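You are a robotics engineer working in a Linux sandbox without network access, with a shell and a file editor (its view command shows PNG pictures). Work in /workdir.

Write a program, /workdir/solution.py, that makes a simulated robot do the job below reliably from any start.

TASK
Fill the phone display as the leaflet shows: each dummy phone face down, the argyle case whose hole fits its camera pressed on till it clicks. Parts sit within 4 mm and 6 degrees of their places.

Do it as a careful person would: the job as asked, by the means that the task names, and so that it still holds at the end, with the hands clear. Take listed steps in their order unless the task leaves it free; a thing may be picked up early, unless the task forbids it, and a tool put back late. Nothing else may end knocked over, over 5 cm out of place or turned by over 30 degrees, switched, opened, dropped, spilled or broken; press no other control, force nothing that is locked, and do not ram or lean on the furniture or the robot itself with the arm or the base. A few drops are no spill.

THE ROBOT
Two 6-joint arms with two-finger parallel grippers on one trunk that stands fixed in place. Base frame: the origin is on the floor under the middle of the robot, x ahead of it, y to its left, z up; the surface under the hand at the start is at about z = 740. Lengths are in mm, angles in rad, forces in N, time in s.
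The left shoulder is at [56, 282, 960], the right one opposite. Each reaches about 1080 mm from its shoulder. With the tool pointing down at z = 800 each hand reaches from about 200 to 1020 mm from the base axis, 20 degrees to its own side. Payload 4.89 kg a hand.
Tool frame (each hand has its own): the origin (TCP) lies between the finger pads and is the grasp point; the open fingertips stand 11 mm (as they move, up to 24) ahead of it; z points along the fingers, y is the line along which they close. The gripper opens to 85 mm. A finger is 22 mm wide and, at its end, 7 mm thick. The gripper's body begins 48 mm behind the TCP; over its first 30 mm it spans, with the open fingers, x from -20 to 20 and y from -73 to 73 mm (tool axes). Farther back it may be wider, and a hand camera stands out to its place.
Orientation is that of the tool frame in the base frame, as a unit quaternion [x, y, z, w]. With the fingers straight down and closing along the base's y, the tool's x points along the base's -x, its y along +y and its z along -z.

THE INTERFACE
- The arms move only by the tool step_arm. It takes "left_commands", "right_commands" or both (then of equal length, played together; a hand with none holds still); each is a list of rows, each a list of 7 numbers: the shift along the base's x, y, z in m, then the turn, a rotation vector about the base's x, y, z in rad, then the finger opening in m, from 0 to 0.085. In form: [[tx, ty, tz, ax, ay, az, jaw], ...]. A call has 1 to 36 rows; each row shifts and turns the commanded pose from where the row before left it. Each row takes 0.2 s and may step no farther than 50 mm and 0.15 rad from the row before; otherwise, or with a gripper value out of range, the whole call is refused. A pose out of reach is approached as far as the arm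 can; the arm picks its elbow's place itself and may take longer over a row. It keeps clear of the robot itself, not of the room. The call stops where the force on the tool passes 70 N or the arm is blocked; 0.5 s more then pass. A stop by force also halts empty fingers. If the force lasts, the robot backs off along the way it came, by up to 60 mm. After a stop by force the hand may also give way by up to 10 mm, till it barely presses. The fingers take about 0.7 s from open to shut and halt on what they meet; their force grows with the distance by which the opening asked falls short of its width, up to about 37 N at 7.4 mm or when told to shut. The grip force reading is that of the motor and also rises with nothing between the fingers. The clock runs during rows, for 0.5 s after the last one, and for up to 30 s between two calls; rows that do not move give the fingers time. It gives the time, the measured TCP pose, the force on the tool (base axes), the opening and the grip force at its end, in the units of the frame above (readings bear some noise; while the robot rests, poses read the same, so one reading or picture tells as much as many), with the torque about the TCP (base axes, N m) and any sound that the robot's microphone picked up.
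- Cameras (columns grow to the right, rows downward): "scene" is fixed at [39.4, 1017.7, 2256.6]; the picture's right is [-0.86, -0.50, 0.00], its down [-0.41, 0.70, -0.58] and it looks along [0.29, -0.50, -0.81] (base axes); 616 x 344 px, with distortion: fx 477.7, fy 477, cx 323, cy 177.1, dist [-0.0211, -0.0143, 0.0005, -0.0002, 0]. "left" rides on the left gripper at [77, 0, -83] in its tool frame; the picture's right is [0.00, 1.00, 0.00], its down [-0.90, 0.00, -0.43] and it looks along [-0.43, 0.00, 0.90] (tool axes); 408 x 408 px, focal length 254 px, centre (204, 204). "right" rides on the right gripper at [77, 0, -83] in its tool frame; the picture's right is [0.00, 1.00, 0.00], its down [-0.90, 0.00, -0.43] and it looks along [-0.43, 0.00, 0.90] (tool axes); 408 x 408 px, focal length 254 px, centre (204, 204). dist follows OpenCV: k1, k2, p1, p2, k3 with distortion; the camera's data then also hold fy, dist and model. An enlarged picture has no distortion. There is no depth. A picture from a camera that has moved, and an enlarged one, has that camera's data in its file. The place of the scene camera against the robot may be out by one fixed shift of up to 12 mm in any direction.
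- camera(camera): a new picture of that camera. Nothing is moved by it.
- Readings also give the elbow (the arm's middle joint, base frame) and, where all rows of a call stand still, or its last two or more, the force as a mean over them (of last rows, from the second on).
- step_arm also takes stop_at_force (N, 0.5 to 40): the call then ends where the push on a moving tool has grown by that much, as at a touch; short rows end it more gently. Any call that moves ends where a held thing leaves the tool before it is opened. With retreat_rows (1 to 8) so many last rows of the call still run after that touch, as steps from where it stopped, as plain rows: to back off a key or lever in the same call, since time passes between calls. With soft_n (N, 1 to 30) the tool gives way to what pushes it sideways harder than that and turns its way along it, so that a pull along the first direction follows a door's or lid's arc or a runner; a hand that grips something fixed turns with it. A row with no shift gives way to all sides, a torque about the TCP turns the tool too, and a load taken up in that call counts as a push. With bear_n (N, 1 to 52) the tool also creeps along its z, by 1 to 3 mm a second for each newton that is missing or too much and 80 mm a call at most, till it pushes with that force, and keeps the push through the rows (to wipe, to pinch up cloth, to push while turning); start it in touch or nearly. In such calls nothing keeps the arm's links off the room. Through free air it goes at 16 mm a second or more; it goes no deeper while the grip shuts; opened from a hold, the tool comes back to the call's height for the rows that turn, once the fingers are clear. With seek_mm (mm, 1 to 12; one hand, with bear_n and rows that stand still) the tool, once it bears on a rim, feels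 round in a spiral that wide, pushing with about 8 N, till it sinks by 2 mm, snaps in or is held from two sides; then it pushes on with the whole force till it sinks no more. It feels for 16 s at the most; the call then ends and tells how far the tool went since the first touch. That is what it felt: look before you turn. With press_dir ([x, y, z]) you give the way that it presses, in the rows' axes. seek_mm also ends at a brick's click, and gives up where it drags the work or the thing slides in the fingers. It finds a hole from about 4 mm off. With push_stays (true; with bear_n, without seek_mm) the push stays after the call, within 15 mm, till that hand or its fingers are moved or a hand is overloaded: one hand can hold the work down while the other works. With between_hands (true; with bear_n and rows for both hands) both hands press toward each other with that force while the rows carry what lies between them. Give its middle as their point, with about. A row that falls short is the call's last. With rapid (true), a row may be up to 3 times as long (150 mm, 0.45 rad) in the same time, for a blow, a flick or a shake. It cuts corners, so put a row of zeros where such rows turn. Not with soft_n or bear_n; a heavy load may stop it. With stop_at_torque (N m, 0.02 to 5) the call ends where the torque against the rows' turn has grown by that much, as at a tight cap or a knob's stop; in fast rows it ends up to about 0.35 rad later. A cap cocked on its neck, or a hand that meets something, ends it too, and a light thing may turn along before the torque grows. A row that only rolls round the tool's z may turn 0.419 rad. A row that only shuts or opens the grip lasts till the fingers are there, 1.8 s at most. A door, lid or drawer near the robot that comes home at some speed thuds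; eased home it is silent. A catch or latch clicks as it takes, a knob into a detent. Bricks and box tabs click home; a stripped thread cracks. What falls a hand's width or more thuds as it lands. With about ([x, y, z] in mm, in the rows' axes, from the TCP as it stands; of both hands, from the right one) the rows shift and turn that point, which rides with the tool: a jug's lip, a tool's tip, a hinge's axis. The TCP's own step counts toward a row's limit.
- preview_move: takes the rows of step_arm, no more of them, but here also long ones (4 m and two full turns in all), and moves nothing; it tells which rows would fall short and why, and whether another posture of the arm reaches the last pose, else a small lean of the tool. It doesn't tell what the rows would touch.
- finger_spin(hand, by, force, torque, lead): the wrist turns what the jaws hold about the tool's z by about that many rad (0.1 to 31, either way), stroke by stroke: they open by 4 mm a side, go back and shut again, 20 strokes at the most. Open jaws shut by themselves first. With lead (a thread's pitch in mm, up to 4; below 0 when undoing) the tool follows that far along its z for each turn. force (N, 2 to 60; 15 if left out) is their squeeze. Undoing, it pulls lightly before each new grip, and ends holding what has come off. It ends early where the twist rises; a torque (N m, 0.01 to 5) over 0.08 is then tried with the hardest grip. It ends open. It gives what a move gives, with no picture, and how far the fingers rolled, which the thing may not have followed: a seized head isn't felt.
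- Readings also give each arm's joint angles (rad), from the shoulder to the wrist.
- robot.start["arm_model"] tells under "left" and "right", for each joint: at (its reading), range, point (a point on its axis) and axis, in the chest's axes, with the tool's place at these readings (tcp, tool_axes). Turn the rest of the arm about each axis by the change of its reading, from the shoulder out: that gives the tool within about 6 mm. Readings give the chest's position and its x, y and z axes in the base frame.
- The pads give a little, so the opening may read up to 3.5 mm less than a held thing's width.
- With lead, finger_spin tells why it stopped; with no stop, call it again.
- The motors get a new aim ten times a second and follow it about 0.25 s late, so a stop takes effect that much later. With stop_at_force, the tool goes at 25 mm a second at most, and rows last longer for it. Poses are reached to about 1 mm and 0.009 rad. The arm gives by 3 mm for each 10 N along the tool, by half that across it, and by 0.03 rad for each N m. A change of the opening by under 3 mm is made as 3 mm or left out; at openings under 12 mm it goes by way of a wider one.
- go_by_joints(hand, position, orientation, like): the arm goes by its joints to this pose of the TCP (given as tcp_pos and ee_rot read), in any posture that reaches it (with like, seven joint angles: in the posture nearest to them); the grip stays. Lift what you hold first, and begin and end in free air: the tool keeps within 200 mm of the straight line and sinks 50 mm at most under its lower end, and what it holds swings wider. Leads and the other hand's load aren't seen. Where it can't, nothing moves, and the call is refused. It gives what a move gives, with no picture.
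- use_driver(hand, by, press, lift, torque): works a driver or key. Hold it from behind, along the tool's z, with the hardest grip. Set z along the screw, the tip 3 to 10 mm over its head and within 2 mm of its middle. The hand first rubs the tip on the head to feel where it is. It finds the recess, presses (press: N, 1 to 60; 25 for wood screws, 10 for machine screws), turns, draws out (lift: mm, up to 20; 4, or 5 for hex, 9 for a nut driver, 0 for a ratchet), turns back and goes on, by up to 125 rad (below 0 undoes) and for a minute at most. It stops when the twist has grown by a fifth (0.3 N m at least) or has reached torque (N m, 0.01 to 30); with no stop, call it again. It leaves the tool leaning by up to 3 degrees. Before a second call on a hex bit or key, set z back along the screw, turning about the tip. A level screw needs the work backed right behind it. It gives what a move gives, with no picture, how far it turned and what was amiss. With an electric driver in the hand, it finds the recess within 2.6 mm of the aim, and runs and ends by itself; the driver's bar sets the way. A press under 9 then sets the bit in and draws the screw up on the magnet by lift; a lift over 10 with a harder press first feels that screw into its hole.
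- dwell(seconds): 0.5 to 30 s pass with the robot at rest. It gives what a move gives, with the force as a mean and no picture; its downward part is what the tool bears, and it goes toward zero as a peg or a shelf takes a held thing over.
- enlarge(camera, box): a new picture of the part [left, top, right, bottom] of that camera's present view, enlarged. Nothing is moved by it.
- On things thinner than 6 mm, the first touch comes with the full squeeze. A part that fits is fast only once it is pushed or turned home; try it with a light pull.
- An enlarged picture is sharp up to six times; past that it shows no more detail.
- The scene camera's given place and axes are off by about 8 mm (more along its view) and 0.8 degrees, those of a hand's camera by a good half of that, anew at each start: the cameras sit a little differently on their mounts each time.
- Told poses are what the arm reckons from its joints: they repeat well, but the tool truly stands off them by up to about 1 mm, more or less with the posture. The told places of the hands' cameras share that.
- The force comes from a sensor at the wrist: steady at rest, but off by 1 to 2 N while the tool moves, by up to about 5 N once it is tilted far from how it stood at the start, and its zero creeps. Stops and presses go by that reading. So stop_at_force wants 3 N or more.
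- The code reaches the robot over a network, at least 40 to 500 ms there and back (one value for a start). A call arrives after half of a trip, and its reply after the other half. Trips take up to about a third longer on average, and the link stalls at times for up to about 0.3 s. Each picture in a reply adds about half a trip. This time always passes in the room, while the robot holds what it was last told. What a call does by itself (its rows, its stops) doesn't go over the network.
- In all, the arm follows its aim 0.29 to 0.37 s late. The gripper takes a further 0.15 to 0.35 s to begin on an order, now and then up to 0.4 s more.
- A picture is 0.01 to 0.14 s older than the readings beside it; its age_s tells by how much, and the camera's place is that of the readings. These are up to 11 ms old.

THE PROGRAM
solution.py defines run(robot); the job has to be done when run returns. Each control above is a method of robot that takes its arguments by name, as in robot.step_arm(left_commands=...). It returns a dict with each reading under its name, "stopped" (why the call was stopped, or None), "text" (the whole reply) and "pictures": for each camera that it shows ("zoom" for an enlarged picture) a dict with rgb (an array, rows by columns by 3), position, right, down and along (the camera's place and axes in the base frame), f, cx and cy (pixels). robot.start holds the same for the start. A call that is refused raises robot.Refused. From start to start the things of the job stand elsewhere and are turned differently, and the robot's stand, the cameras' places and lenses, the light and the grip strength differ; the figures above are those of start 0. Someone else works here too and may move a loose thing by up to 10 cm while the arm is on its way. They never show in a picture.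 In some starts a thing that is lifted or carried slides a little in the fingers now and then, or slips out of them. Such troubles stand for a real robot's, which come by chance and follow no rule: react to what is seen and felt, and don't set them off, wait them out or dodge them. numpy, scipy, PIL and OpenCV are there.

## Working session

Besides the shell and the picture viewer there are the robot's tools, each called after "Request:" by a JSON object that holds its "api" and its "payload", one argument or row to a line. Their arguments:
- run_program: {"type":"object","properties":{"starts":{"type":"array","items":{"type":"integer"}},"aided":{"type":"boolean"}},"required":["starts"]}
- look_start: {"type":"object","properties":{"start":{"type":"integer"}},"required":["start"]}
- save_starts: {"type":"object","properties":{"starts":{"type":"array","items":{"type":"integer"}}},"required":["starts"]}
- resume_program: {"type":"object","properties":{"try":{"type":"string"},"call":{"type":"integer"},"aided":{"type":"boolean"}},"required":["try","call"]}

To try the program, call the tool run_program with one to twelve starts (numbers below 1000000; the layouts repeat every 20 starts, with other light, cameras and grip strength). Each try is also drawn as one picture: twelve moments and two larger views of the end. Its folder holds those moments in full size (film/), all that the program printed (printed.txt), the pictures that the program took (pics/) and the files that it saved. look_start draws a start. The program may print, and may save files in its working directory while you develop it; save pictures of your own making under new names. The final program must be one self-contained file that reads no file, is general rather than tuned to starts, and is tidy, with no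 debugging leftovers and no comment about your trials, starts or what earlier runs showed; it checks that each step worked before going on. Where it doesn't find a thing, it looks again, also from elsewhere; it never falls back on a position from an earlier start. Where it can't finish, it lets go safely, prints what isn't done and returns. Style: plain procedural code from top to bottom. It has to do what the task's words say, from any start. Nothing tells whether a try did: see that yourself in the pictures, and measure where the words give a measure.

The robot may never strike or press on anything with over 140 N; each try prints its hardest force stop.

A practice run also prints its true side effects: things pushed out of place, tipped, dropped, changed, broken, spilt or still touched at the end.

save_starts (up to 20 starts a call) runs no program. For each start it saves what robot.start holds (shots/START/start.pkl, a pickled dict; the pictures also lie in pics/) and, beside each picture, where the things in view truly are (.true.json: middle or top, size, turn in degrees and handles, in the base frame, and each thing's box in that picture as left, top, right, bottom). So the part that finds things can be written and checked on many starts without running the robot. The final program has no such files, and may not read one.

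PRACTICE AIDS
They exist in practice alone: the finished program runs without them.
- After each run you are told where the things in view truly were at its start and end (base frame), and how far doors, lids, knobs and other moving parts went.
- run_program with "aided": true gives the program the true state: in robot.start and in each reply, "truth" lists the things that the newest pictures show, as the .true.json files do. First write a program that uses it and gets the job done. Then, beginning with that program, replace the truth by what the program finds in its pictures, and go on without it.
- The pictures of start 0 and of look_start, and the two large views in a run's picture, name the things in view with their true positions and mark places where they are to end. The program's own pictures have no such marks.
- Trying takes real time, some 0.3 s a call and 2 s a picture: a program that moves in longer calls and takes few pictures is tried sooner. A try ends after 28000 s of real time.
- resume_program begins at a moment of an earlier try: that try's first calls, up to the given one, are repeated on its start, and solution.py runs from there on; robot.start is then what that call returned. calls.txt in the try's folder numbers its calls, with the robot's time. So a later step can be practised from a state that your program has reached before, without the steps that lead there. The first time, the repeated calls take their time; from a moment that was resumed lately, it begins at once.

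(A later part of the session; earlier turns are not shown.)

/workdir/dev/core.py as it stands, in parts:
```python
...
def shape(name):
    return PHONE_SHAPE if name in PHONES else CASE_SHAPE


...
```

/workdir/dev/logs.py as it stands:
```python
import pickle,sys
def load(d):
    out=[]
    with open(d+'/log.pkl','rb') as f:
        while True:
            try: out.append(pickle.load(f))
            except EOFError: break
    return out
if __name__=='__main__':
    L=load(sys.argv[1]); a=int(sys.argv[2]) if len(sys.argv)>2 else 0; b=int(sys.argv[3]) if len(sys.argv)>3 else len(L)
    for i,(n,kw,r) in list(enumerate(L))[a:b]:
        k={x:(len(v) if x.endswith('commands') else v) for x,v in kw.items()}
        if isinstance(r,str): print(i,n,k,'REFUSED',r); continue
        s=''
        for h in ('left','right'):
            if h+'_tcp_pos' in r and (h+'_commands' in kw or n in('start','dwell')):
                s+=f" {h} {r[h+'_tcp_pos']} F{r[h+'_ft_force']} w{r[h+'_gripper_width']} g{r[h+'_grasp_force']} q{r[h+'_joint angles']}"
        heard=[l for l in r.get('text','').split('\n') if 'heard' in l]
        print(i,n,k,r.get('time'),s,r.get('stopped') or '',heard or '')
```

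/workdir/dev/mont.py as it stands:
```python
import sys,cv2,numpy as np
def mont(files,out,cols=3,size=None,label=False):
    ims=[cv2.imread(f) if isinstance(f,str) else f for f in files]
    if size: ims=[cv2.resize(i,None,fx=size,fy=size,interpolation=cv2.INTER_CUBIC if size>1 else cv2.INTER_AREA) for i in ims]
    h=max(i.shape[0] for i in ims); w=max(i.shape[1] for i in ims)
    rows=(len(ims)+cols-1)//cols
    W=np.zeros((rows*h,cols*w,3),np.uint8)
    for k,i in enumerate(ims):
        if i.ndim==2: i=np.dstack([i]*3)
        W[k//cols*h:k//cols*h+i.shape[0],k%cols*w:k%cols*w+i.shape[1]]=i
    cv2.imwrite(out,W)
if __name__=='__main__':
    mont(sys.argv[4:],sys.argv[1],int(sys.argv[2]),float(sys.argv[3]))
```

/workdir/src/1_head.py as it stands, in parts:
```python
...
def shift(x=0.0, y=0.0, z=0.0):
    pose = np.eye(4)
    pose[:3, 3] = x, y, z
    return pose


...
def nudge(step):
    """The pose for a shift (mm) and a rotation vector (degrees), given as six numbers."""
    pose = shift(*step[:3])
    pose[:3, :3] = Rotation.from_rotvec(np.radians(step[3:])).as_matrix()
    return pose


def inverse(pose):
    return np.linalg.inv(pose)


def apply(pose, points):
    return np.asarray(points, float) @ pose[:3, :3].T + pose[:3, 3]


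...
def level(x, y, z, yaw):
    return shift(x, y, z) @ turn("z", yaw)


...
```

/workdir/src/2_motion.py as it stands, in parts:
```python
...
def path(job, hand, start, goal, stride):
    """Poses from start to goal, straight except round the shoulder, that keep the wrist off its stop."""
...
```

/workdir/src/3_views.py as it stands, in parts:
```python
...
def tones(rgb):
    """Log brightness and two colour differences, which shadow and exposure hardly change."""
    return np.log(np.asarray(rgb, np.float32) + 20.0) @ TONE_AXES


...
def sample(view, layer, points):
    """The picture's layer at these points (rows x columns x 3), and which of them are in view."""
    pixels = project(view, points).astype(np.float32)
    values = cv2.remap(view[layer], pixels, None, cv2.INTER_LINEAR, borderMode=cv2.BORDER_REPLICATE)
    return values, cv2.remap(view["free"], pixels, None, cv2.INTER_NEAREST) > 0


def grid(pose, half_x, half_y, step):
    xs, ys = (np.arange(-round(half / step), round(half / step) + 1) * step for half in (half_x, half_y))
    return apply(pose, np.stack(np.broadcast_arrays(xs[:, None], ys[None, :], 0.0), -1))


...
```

View /tmp/m.png

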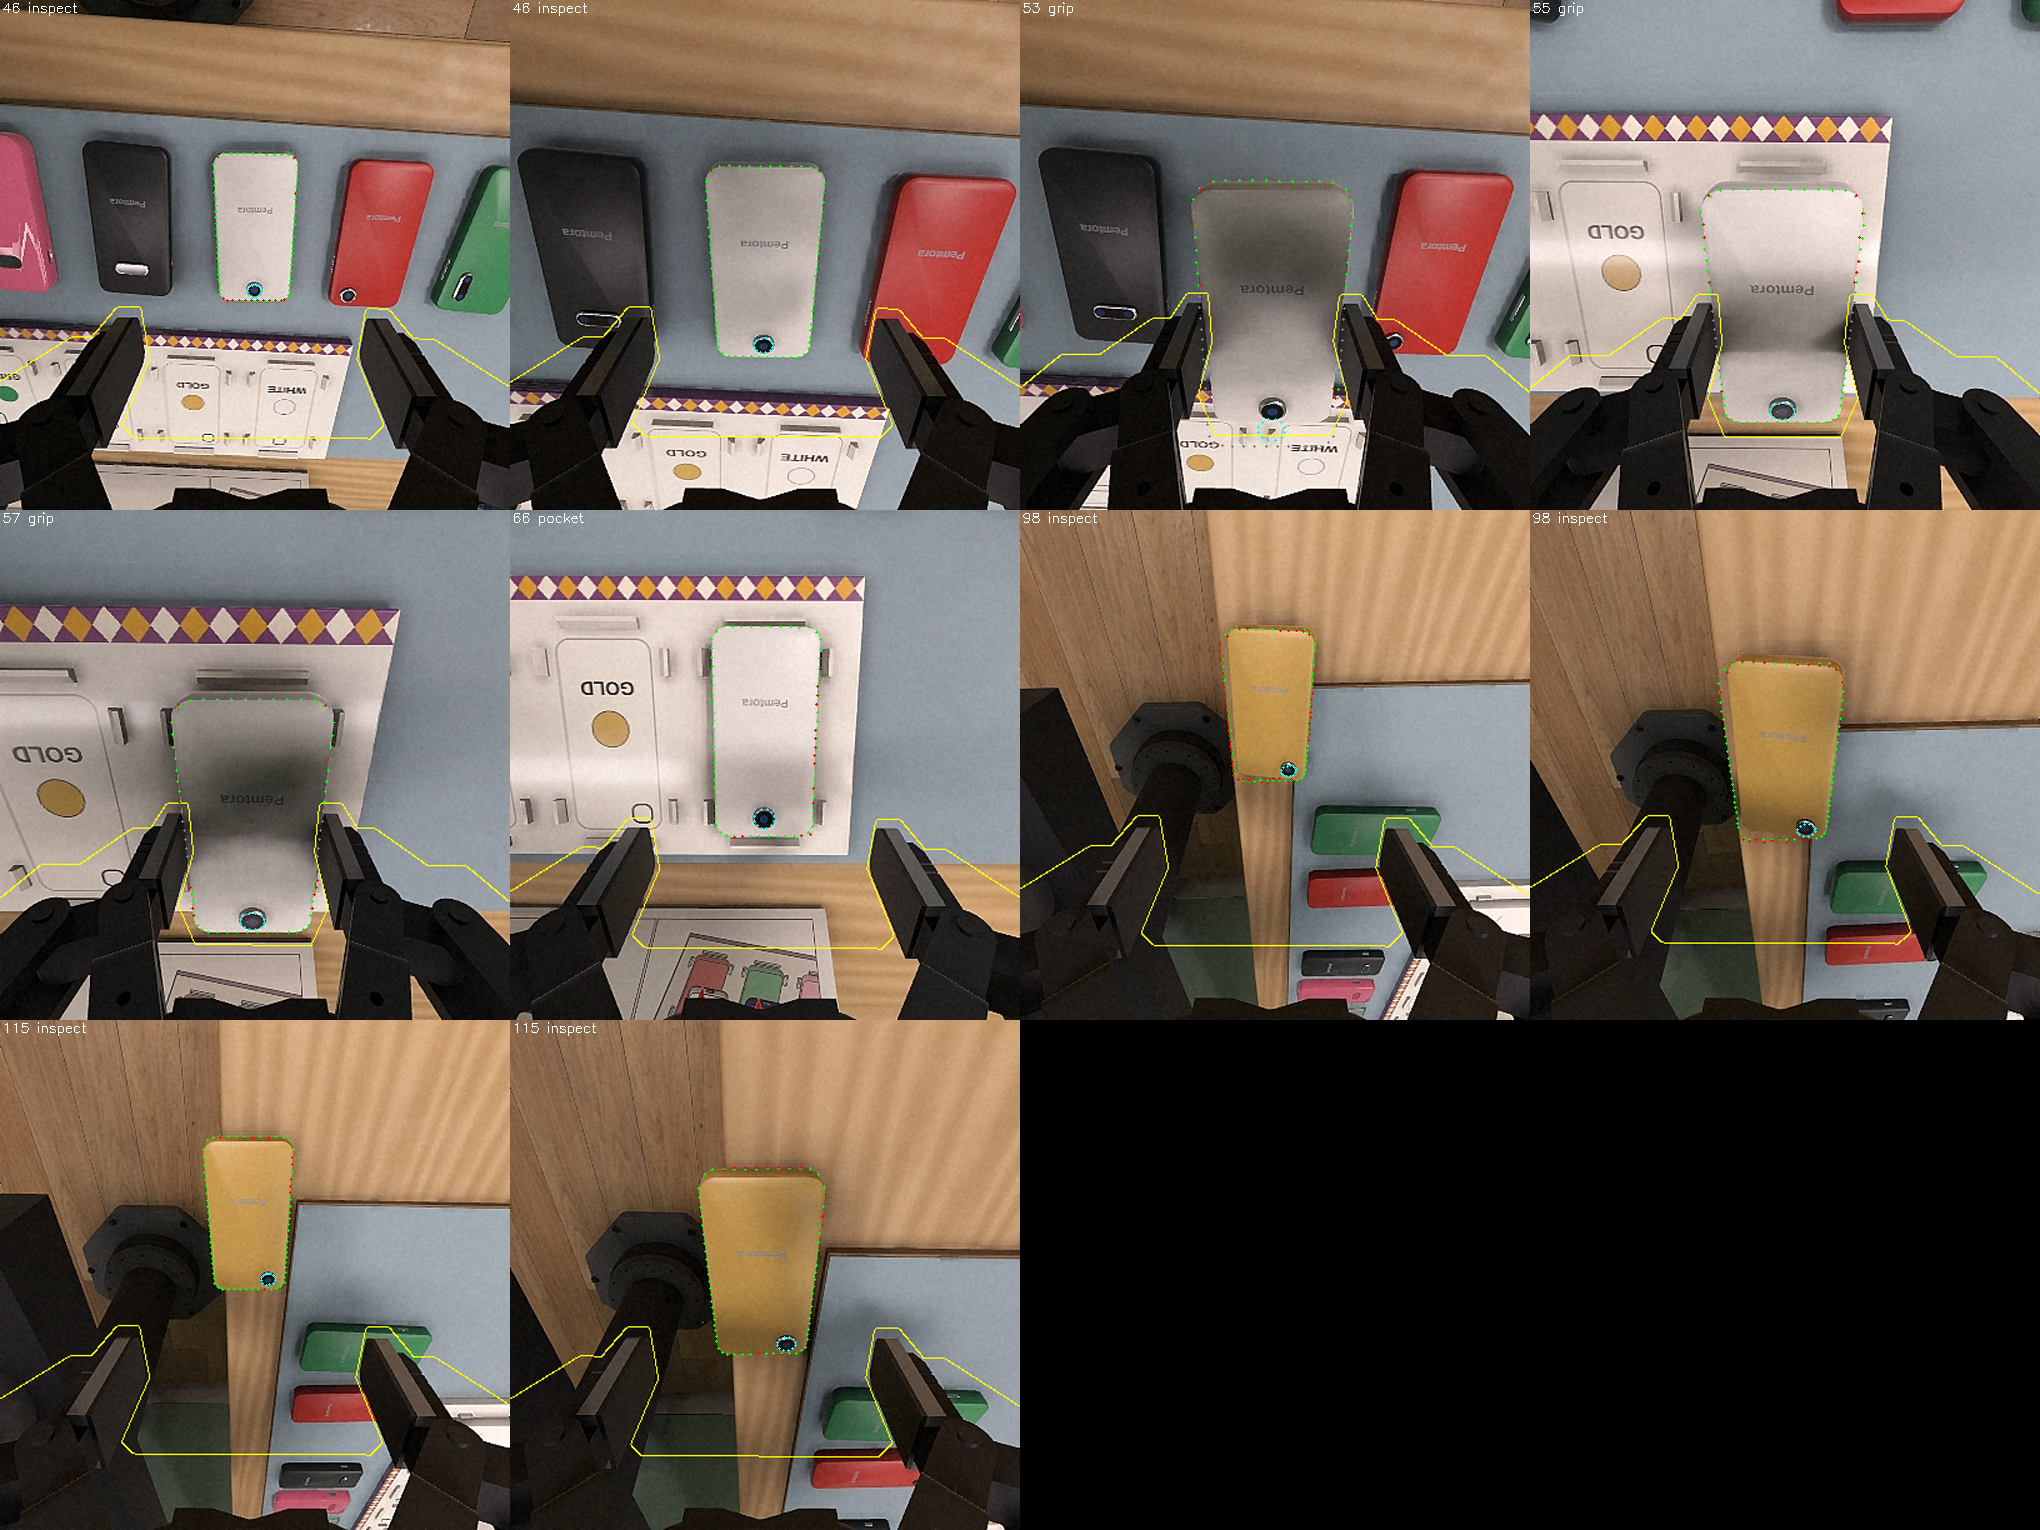

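```bash
cd /workdir; python3 - <<'E'
import sys; sys.path.insert(0,'dev')
from mont import mont
import cv2
I=[]
for n in ['white_h','white_l','black_h','red_h','green_l','grey_m','grey_h','grey_l','pink_m','pink_l','purple_m','purple_l','clear_m','clear_h','clear_l']:
    im=cv2.imread(f'runs/008_start9/{n}.png'); c=cv2.resize(im[130:185,122:282],None,fx=4,fy=4,interpolation=cv2.INTER_CUBIC); cv2.putText(c,n,(3,14),0,.5,(0,255,0)); I.append(c)
mont(I,'/tmp/m.png',3)
from logs import load
import numpy as np
L=load('runs/012_start9'); cmd=np.array(L[0][2]['left_tcp_pos'])
for i,(n,kw,r) in enumerate(L):
    if n=='step_arm' and 'left_commands' in kw:
        d=np.array(kw['left_commands'])[:,:3].sum(0)*1000; cmd=cmd+d; m=np.array(r['left_tcp_pos'])
        if r['stopped']: cmd=m
        if 36<i<110: print(i,d.round(1),'meas-cmd',(m-cmd).round(1),r['stopped'] and 'STOP' or '', kw.get('stop_at_force') or '')
E
```

```text
43 [   2.   -83.  -472.3] meas-cmd [-3.   0.5  0.4]  
45 [  2.8   0.  -64.1] meas-cmd [-2.7  0.5  0.8]  
48 [ 0.1 -0.  -7.5] meas-cmd [-2.9  0.4  0.6]  
49 [  0.1   0.1 -18.8] meas-cmd [-3.   0.2 -0.1]  
50 [  0.1   0.2 -15.4] meas-cmd [-2.8  0.2  0.3]  5.0
51 [0. 0. 0.] meas-cmd [-2.8  0.2  0.5]  
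52 [ 0.   0.  49.2] meas-cmd [-3.   0.2  0.6]  
54 [178.4  38.6  -4.5] meas-cmd [-2.7  0.3  0.3]  
56 [ -4.8  -0.2 -24.3] meas-cmd [-3.   0.4  0.3]  
58 [ 0.  -0.3  0.4] meas-cmd [-2.7  0.7  0.6]  
59 [-0.3 -0.3 -0.3] meas-cmd [-3.1  0.2  0.4]  
60 [0.4 0.5 0.2] meas-cmd [-2.9  0.2  0.3]  
61 [ -0.2   0.  -16.9] meas-cmd [0. 0. 0.] STOP 3.5
62 [0. 0. 0.] meas-cmd [0.  0.  0.1]  
63 [ 0.  0. 30.] meas-cmd [-0.1  0.   0.2]  
64 [ 0.   0.  16.3] meas-cmd [-0.3 -0.1 -0. ]  
65 [36.7 -0.4  0.2] meas-cmd [ 0.1 -0.1  0.1]  
68 [ 0.   0.  21.2] meas-cmd [-0.2 -0.2  0.1]  
69 [-299.2 -141.2   29.5] meas-cmd [ 0.  -0.2  0. ]  
71 [54.7  0.5 68.8] meas-cmd [ 0.2 -0.9 -0.3]  
73 [0. 0. 0.] meas-cmd [ 0.2 -0.8 -0.3]  
75 [ -58.7 -142.3  -67. ] meas-cmd [ 0.9 -1.2  0.6]  
77 [0. 0. 0.] meas-cmd [ 0.9 -1.   0.5]  
79 [-65.  187.8  -1. ] meas-cmd [ 0.7 -1.  -0. ]  
81 [0. 0. 0.] meas-cmd [ 0.7 -1.  -0. ]  
83 [51.  79.9 -0.1] meas-cmd [ 0.4 -1.2 -0. ]  
85 [48.8 14.9 69. ] meas-cmd [ 0.8 -1.5 -0.6]  
87 [0. 0. 0.] meas-cmd [ 0.8 -1.4 -0.6]  
88 [ 52.1  47.3 401.5] meas-cmd [ 0.7 -0.3  0.6]  
95 [ -88.9  209.6 -469.5] meas-cmd [ 1.5 -0.6  0.5]  
97 [ -1.5   2.5 -57.9] meas-cmd [ 1.3 -1.   0.1]  
100 [  1.1   1.6 -12. ] meas-cmd [ 1.2 -0.6  0.3]  
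101 [  0.2  -2.4 -19.1] meas-cmd [ 1.  -1.5  0.3]  
102 [  0.3  -0.8 -15.9] meas-cmd [ 1.4 -0.7  0.7]  5.0
103 [0. 0. 0.] meas-cmd [ 1.4 -0.9  0.5]  
104 [0. 0. 0.] meas-cmd [ 1.4 -0.9  0.7]  
105 [ 0.   0.  73.3] meas-cmd [ 1.4 -1.2  0.4]  
106 [0. 0. 0.] meas-cmd [ 1.4 -1.2  0.4]  
108 [-0.5 -0.3 36.7] meas-cmd [ 1.4 -1.3  0.7]  
```

View /tmp/m.png

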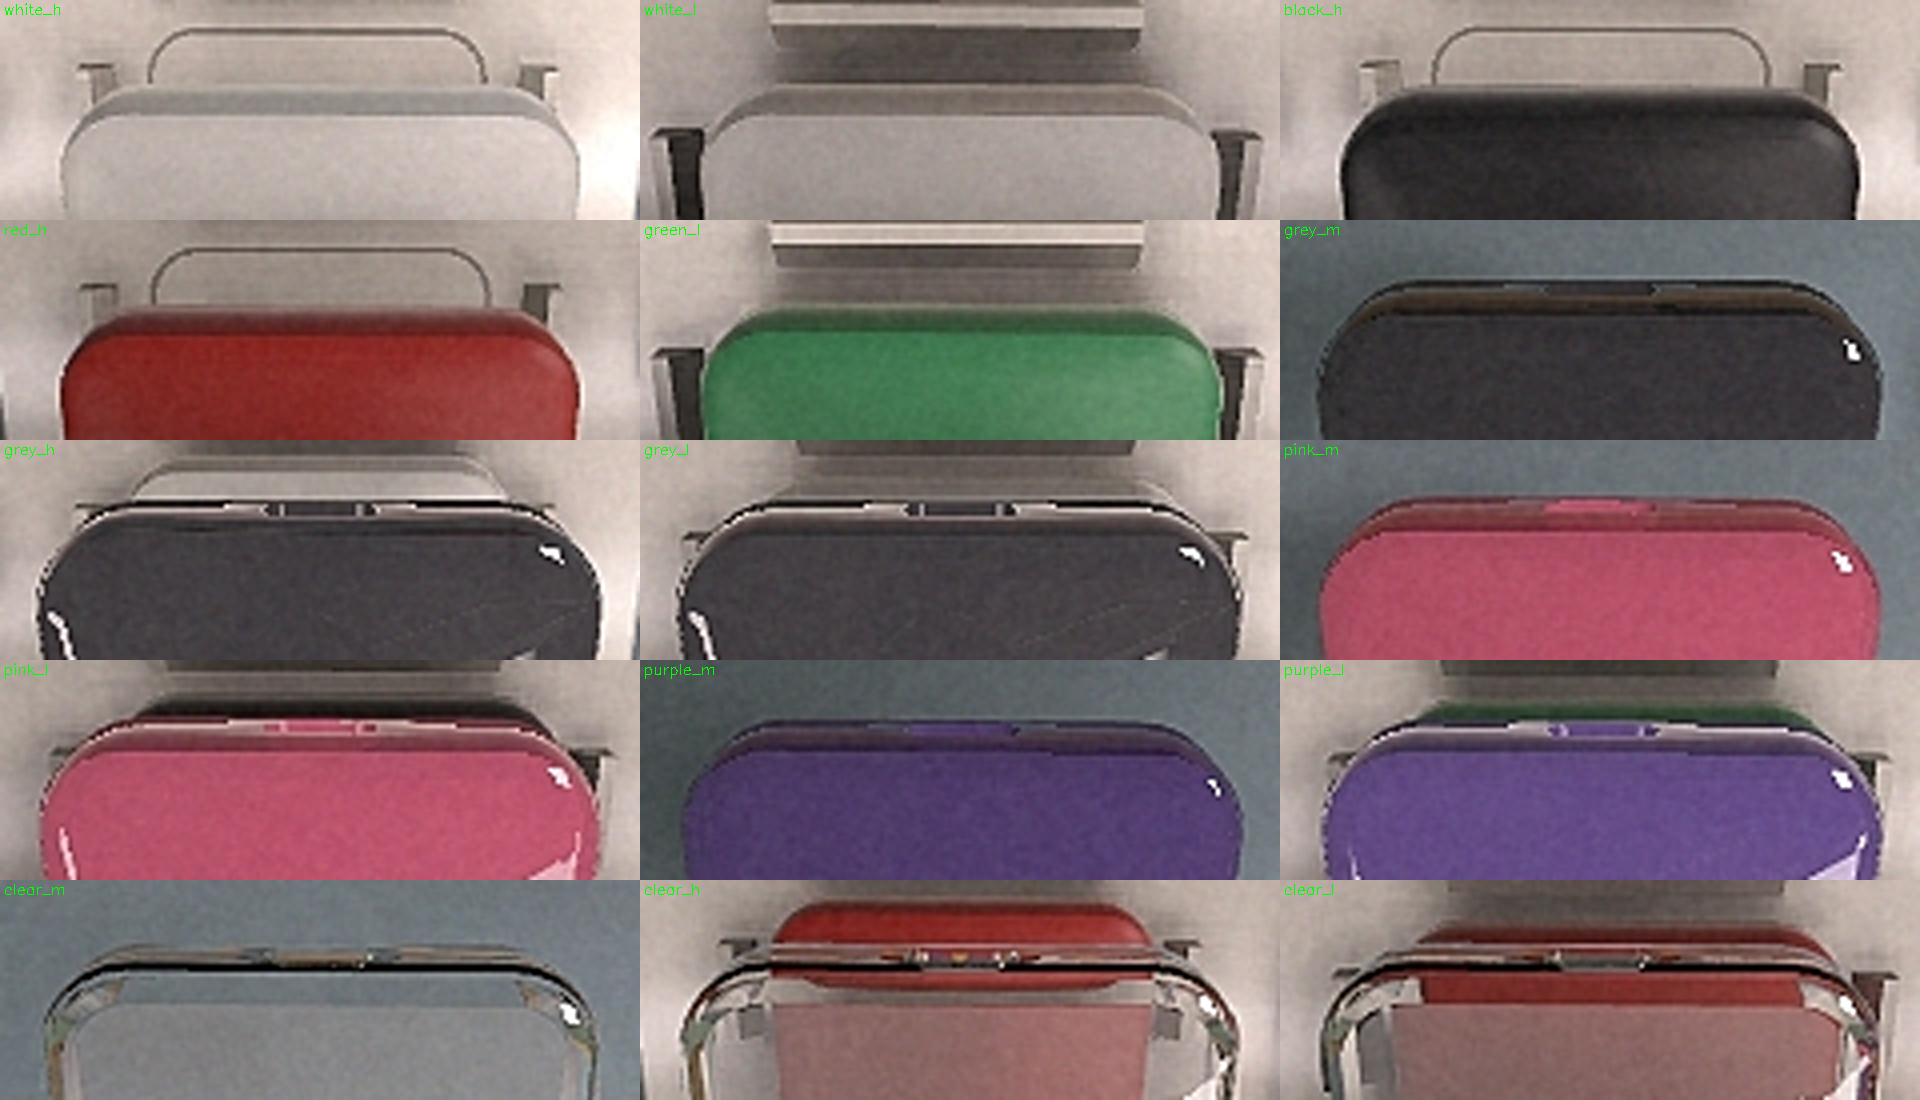

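```bash
cd /workdir; cat > /tmp/t3.py <<'E'
import sys; sys.path.insert(0,'/workdir/dev')
from offline import *
from mont import mont
def oldview(f):
    p=pickle.load(open(f,'rb'))
    told=C.shift(*p['position']); told[:3,:3]=Rotation.from_matrix(np.array([p[k] for k in('right','down','along')]).T).as_matrix()
    rgb=p['rgb'].astype(np.float32); sm=cv2.GaussianBlur(rgb,(0,0),.6)
    return dict(camera=told@C.nudge([0.58,-1.99,-4.78,0.19,0.15,-0.33]),f=p['f'],centre=np.array([p['cx'],p['cy']])-.5,rgb=rgb,smooth=sm,tones=C.tones(sm),free=np.full((408,408),255,np.uint8))
if __name__=='__main__':
  I=[]
  for n,f,x,y,h in [('white phone','white0z',403,247,3),('red phone','red0z',403,333,1),('red phone','red1z',403,333,1),('grey case','grey0z',403,-103,3),('grey case','grey1z',403,-103,3),('pink case','pink0z',403,69,-2),('pink case','pink1z',403,69,-2),('clear case','clear0z',403,-17,2),('clear case','clear1z',403,-17,2)]:
    v=oldview(f'runs/005_start9/{f}.pkl'); top=760 if 'phone' in n else 761
    P=C.level(x-.4,y-.5,top,h); print(f,C.apply(C.inverse(P),v['camera'][:3,3]).round())
    im,_=C.sample(v,'rgb',C.grid(P,66,36,1/6)); im=im[...,::-1].astype(np.uint8).copy()
    L,W=C.shape(n)[:2]
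    for ins in (0,2,4):
        for s in (1,-1):
            r=int(round((66+s*(L-ins))*6)); c=int(round((36+s*(W-ins))*6))
            for cc in (130,300): cv2.line(im,(cc,r),(cc+8,r),(0,255,0),1)
            for rr in (200,400,600): cv2.line(im,(c,rr),(c,rr+8),(0,255,0),1)
    I.append(im)
  mont(I,'/tmp/m.png',5)
E
python3 /tmp/t3.py
```

```text
white0z [ -2.   1. 203.]
red0z [ -2.   1. 203.]
red1z [ -28. -144.  141.]
grey0z [ -2.   1. 202.]
grey1z [ -33. -142.  142.]
pink0z [ -1.   1. 202.]
pink1z [ -20. -144.  140.]
clear0z [ -1.   1. 202.]
clear1z [ -31. -143.  141.]
```

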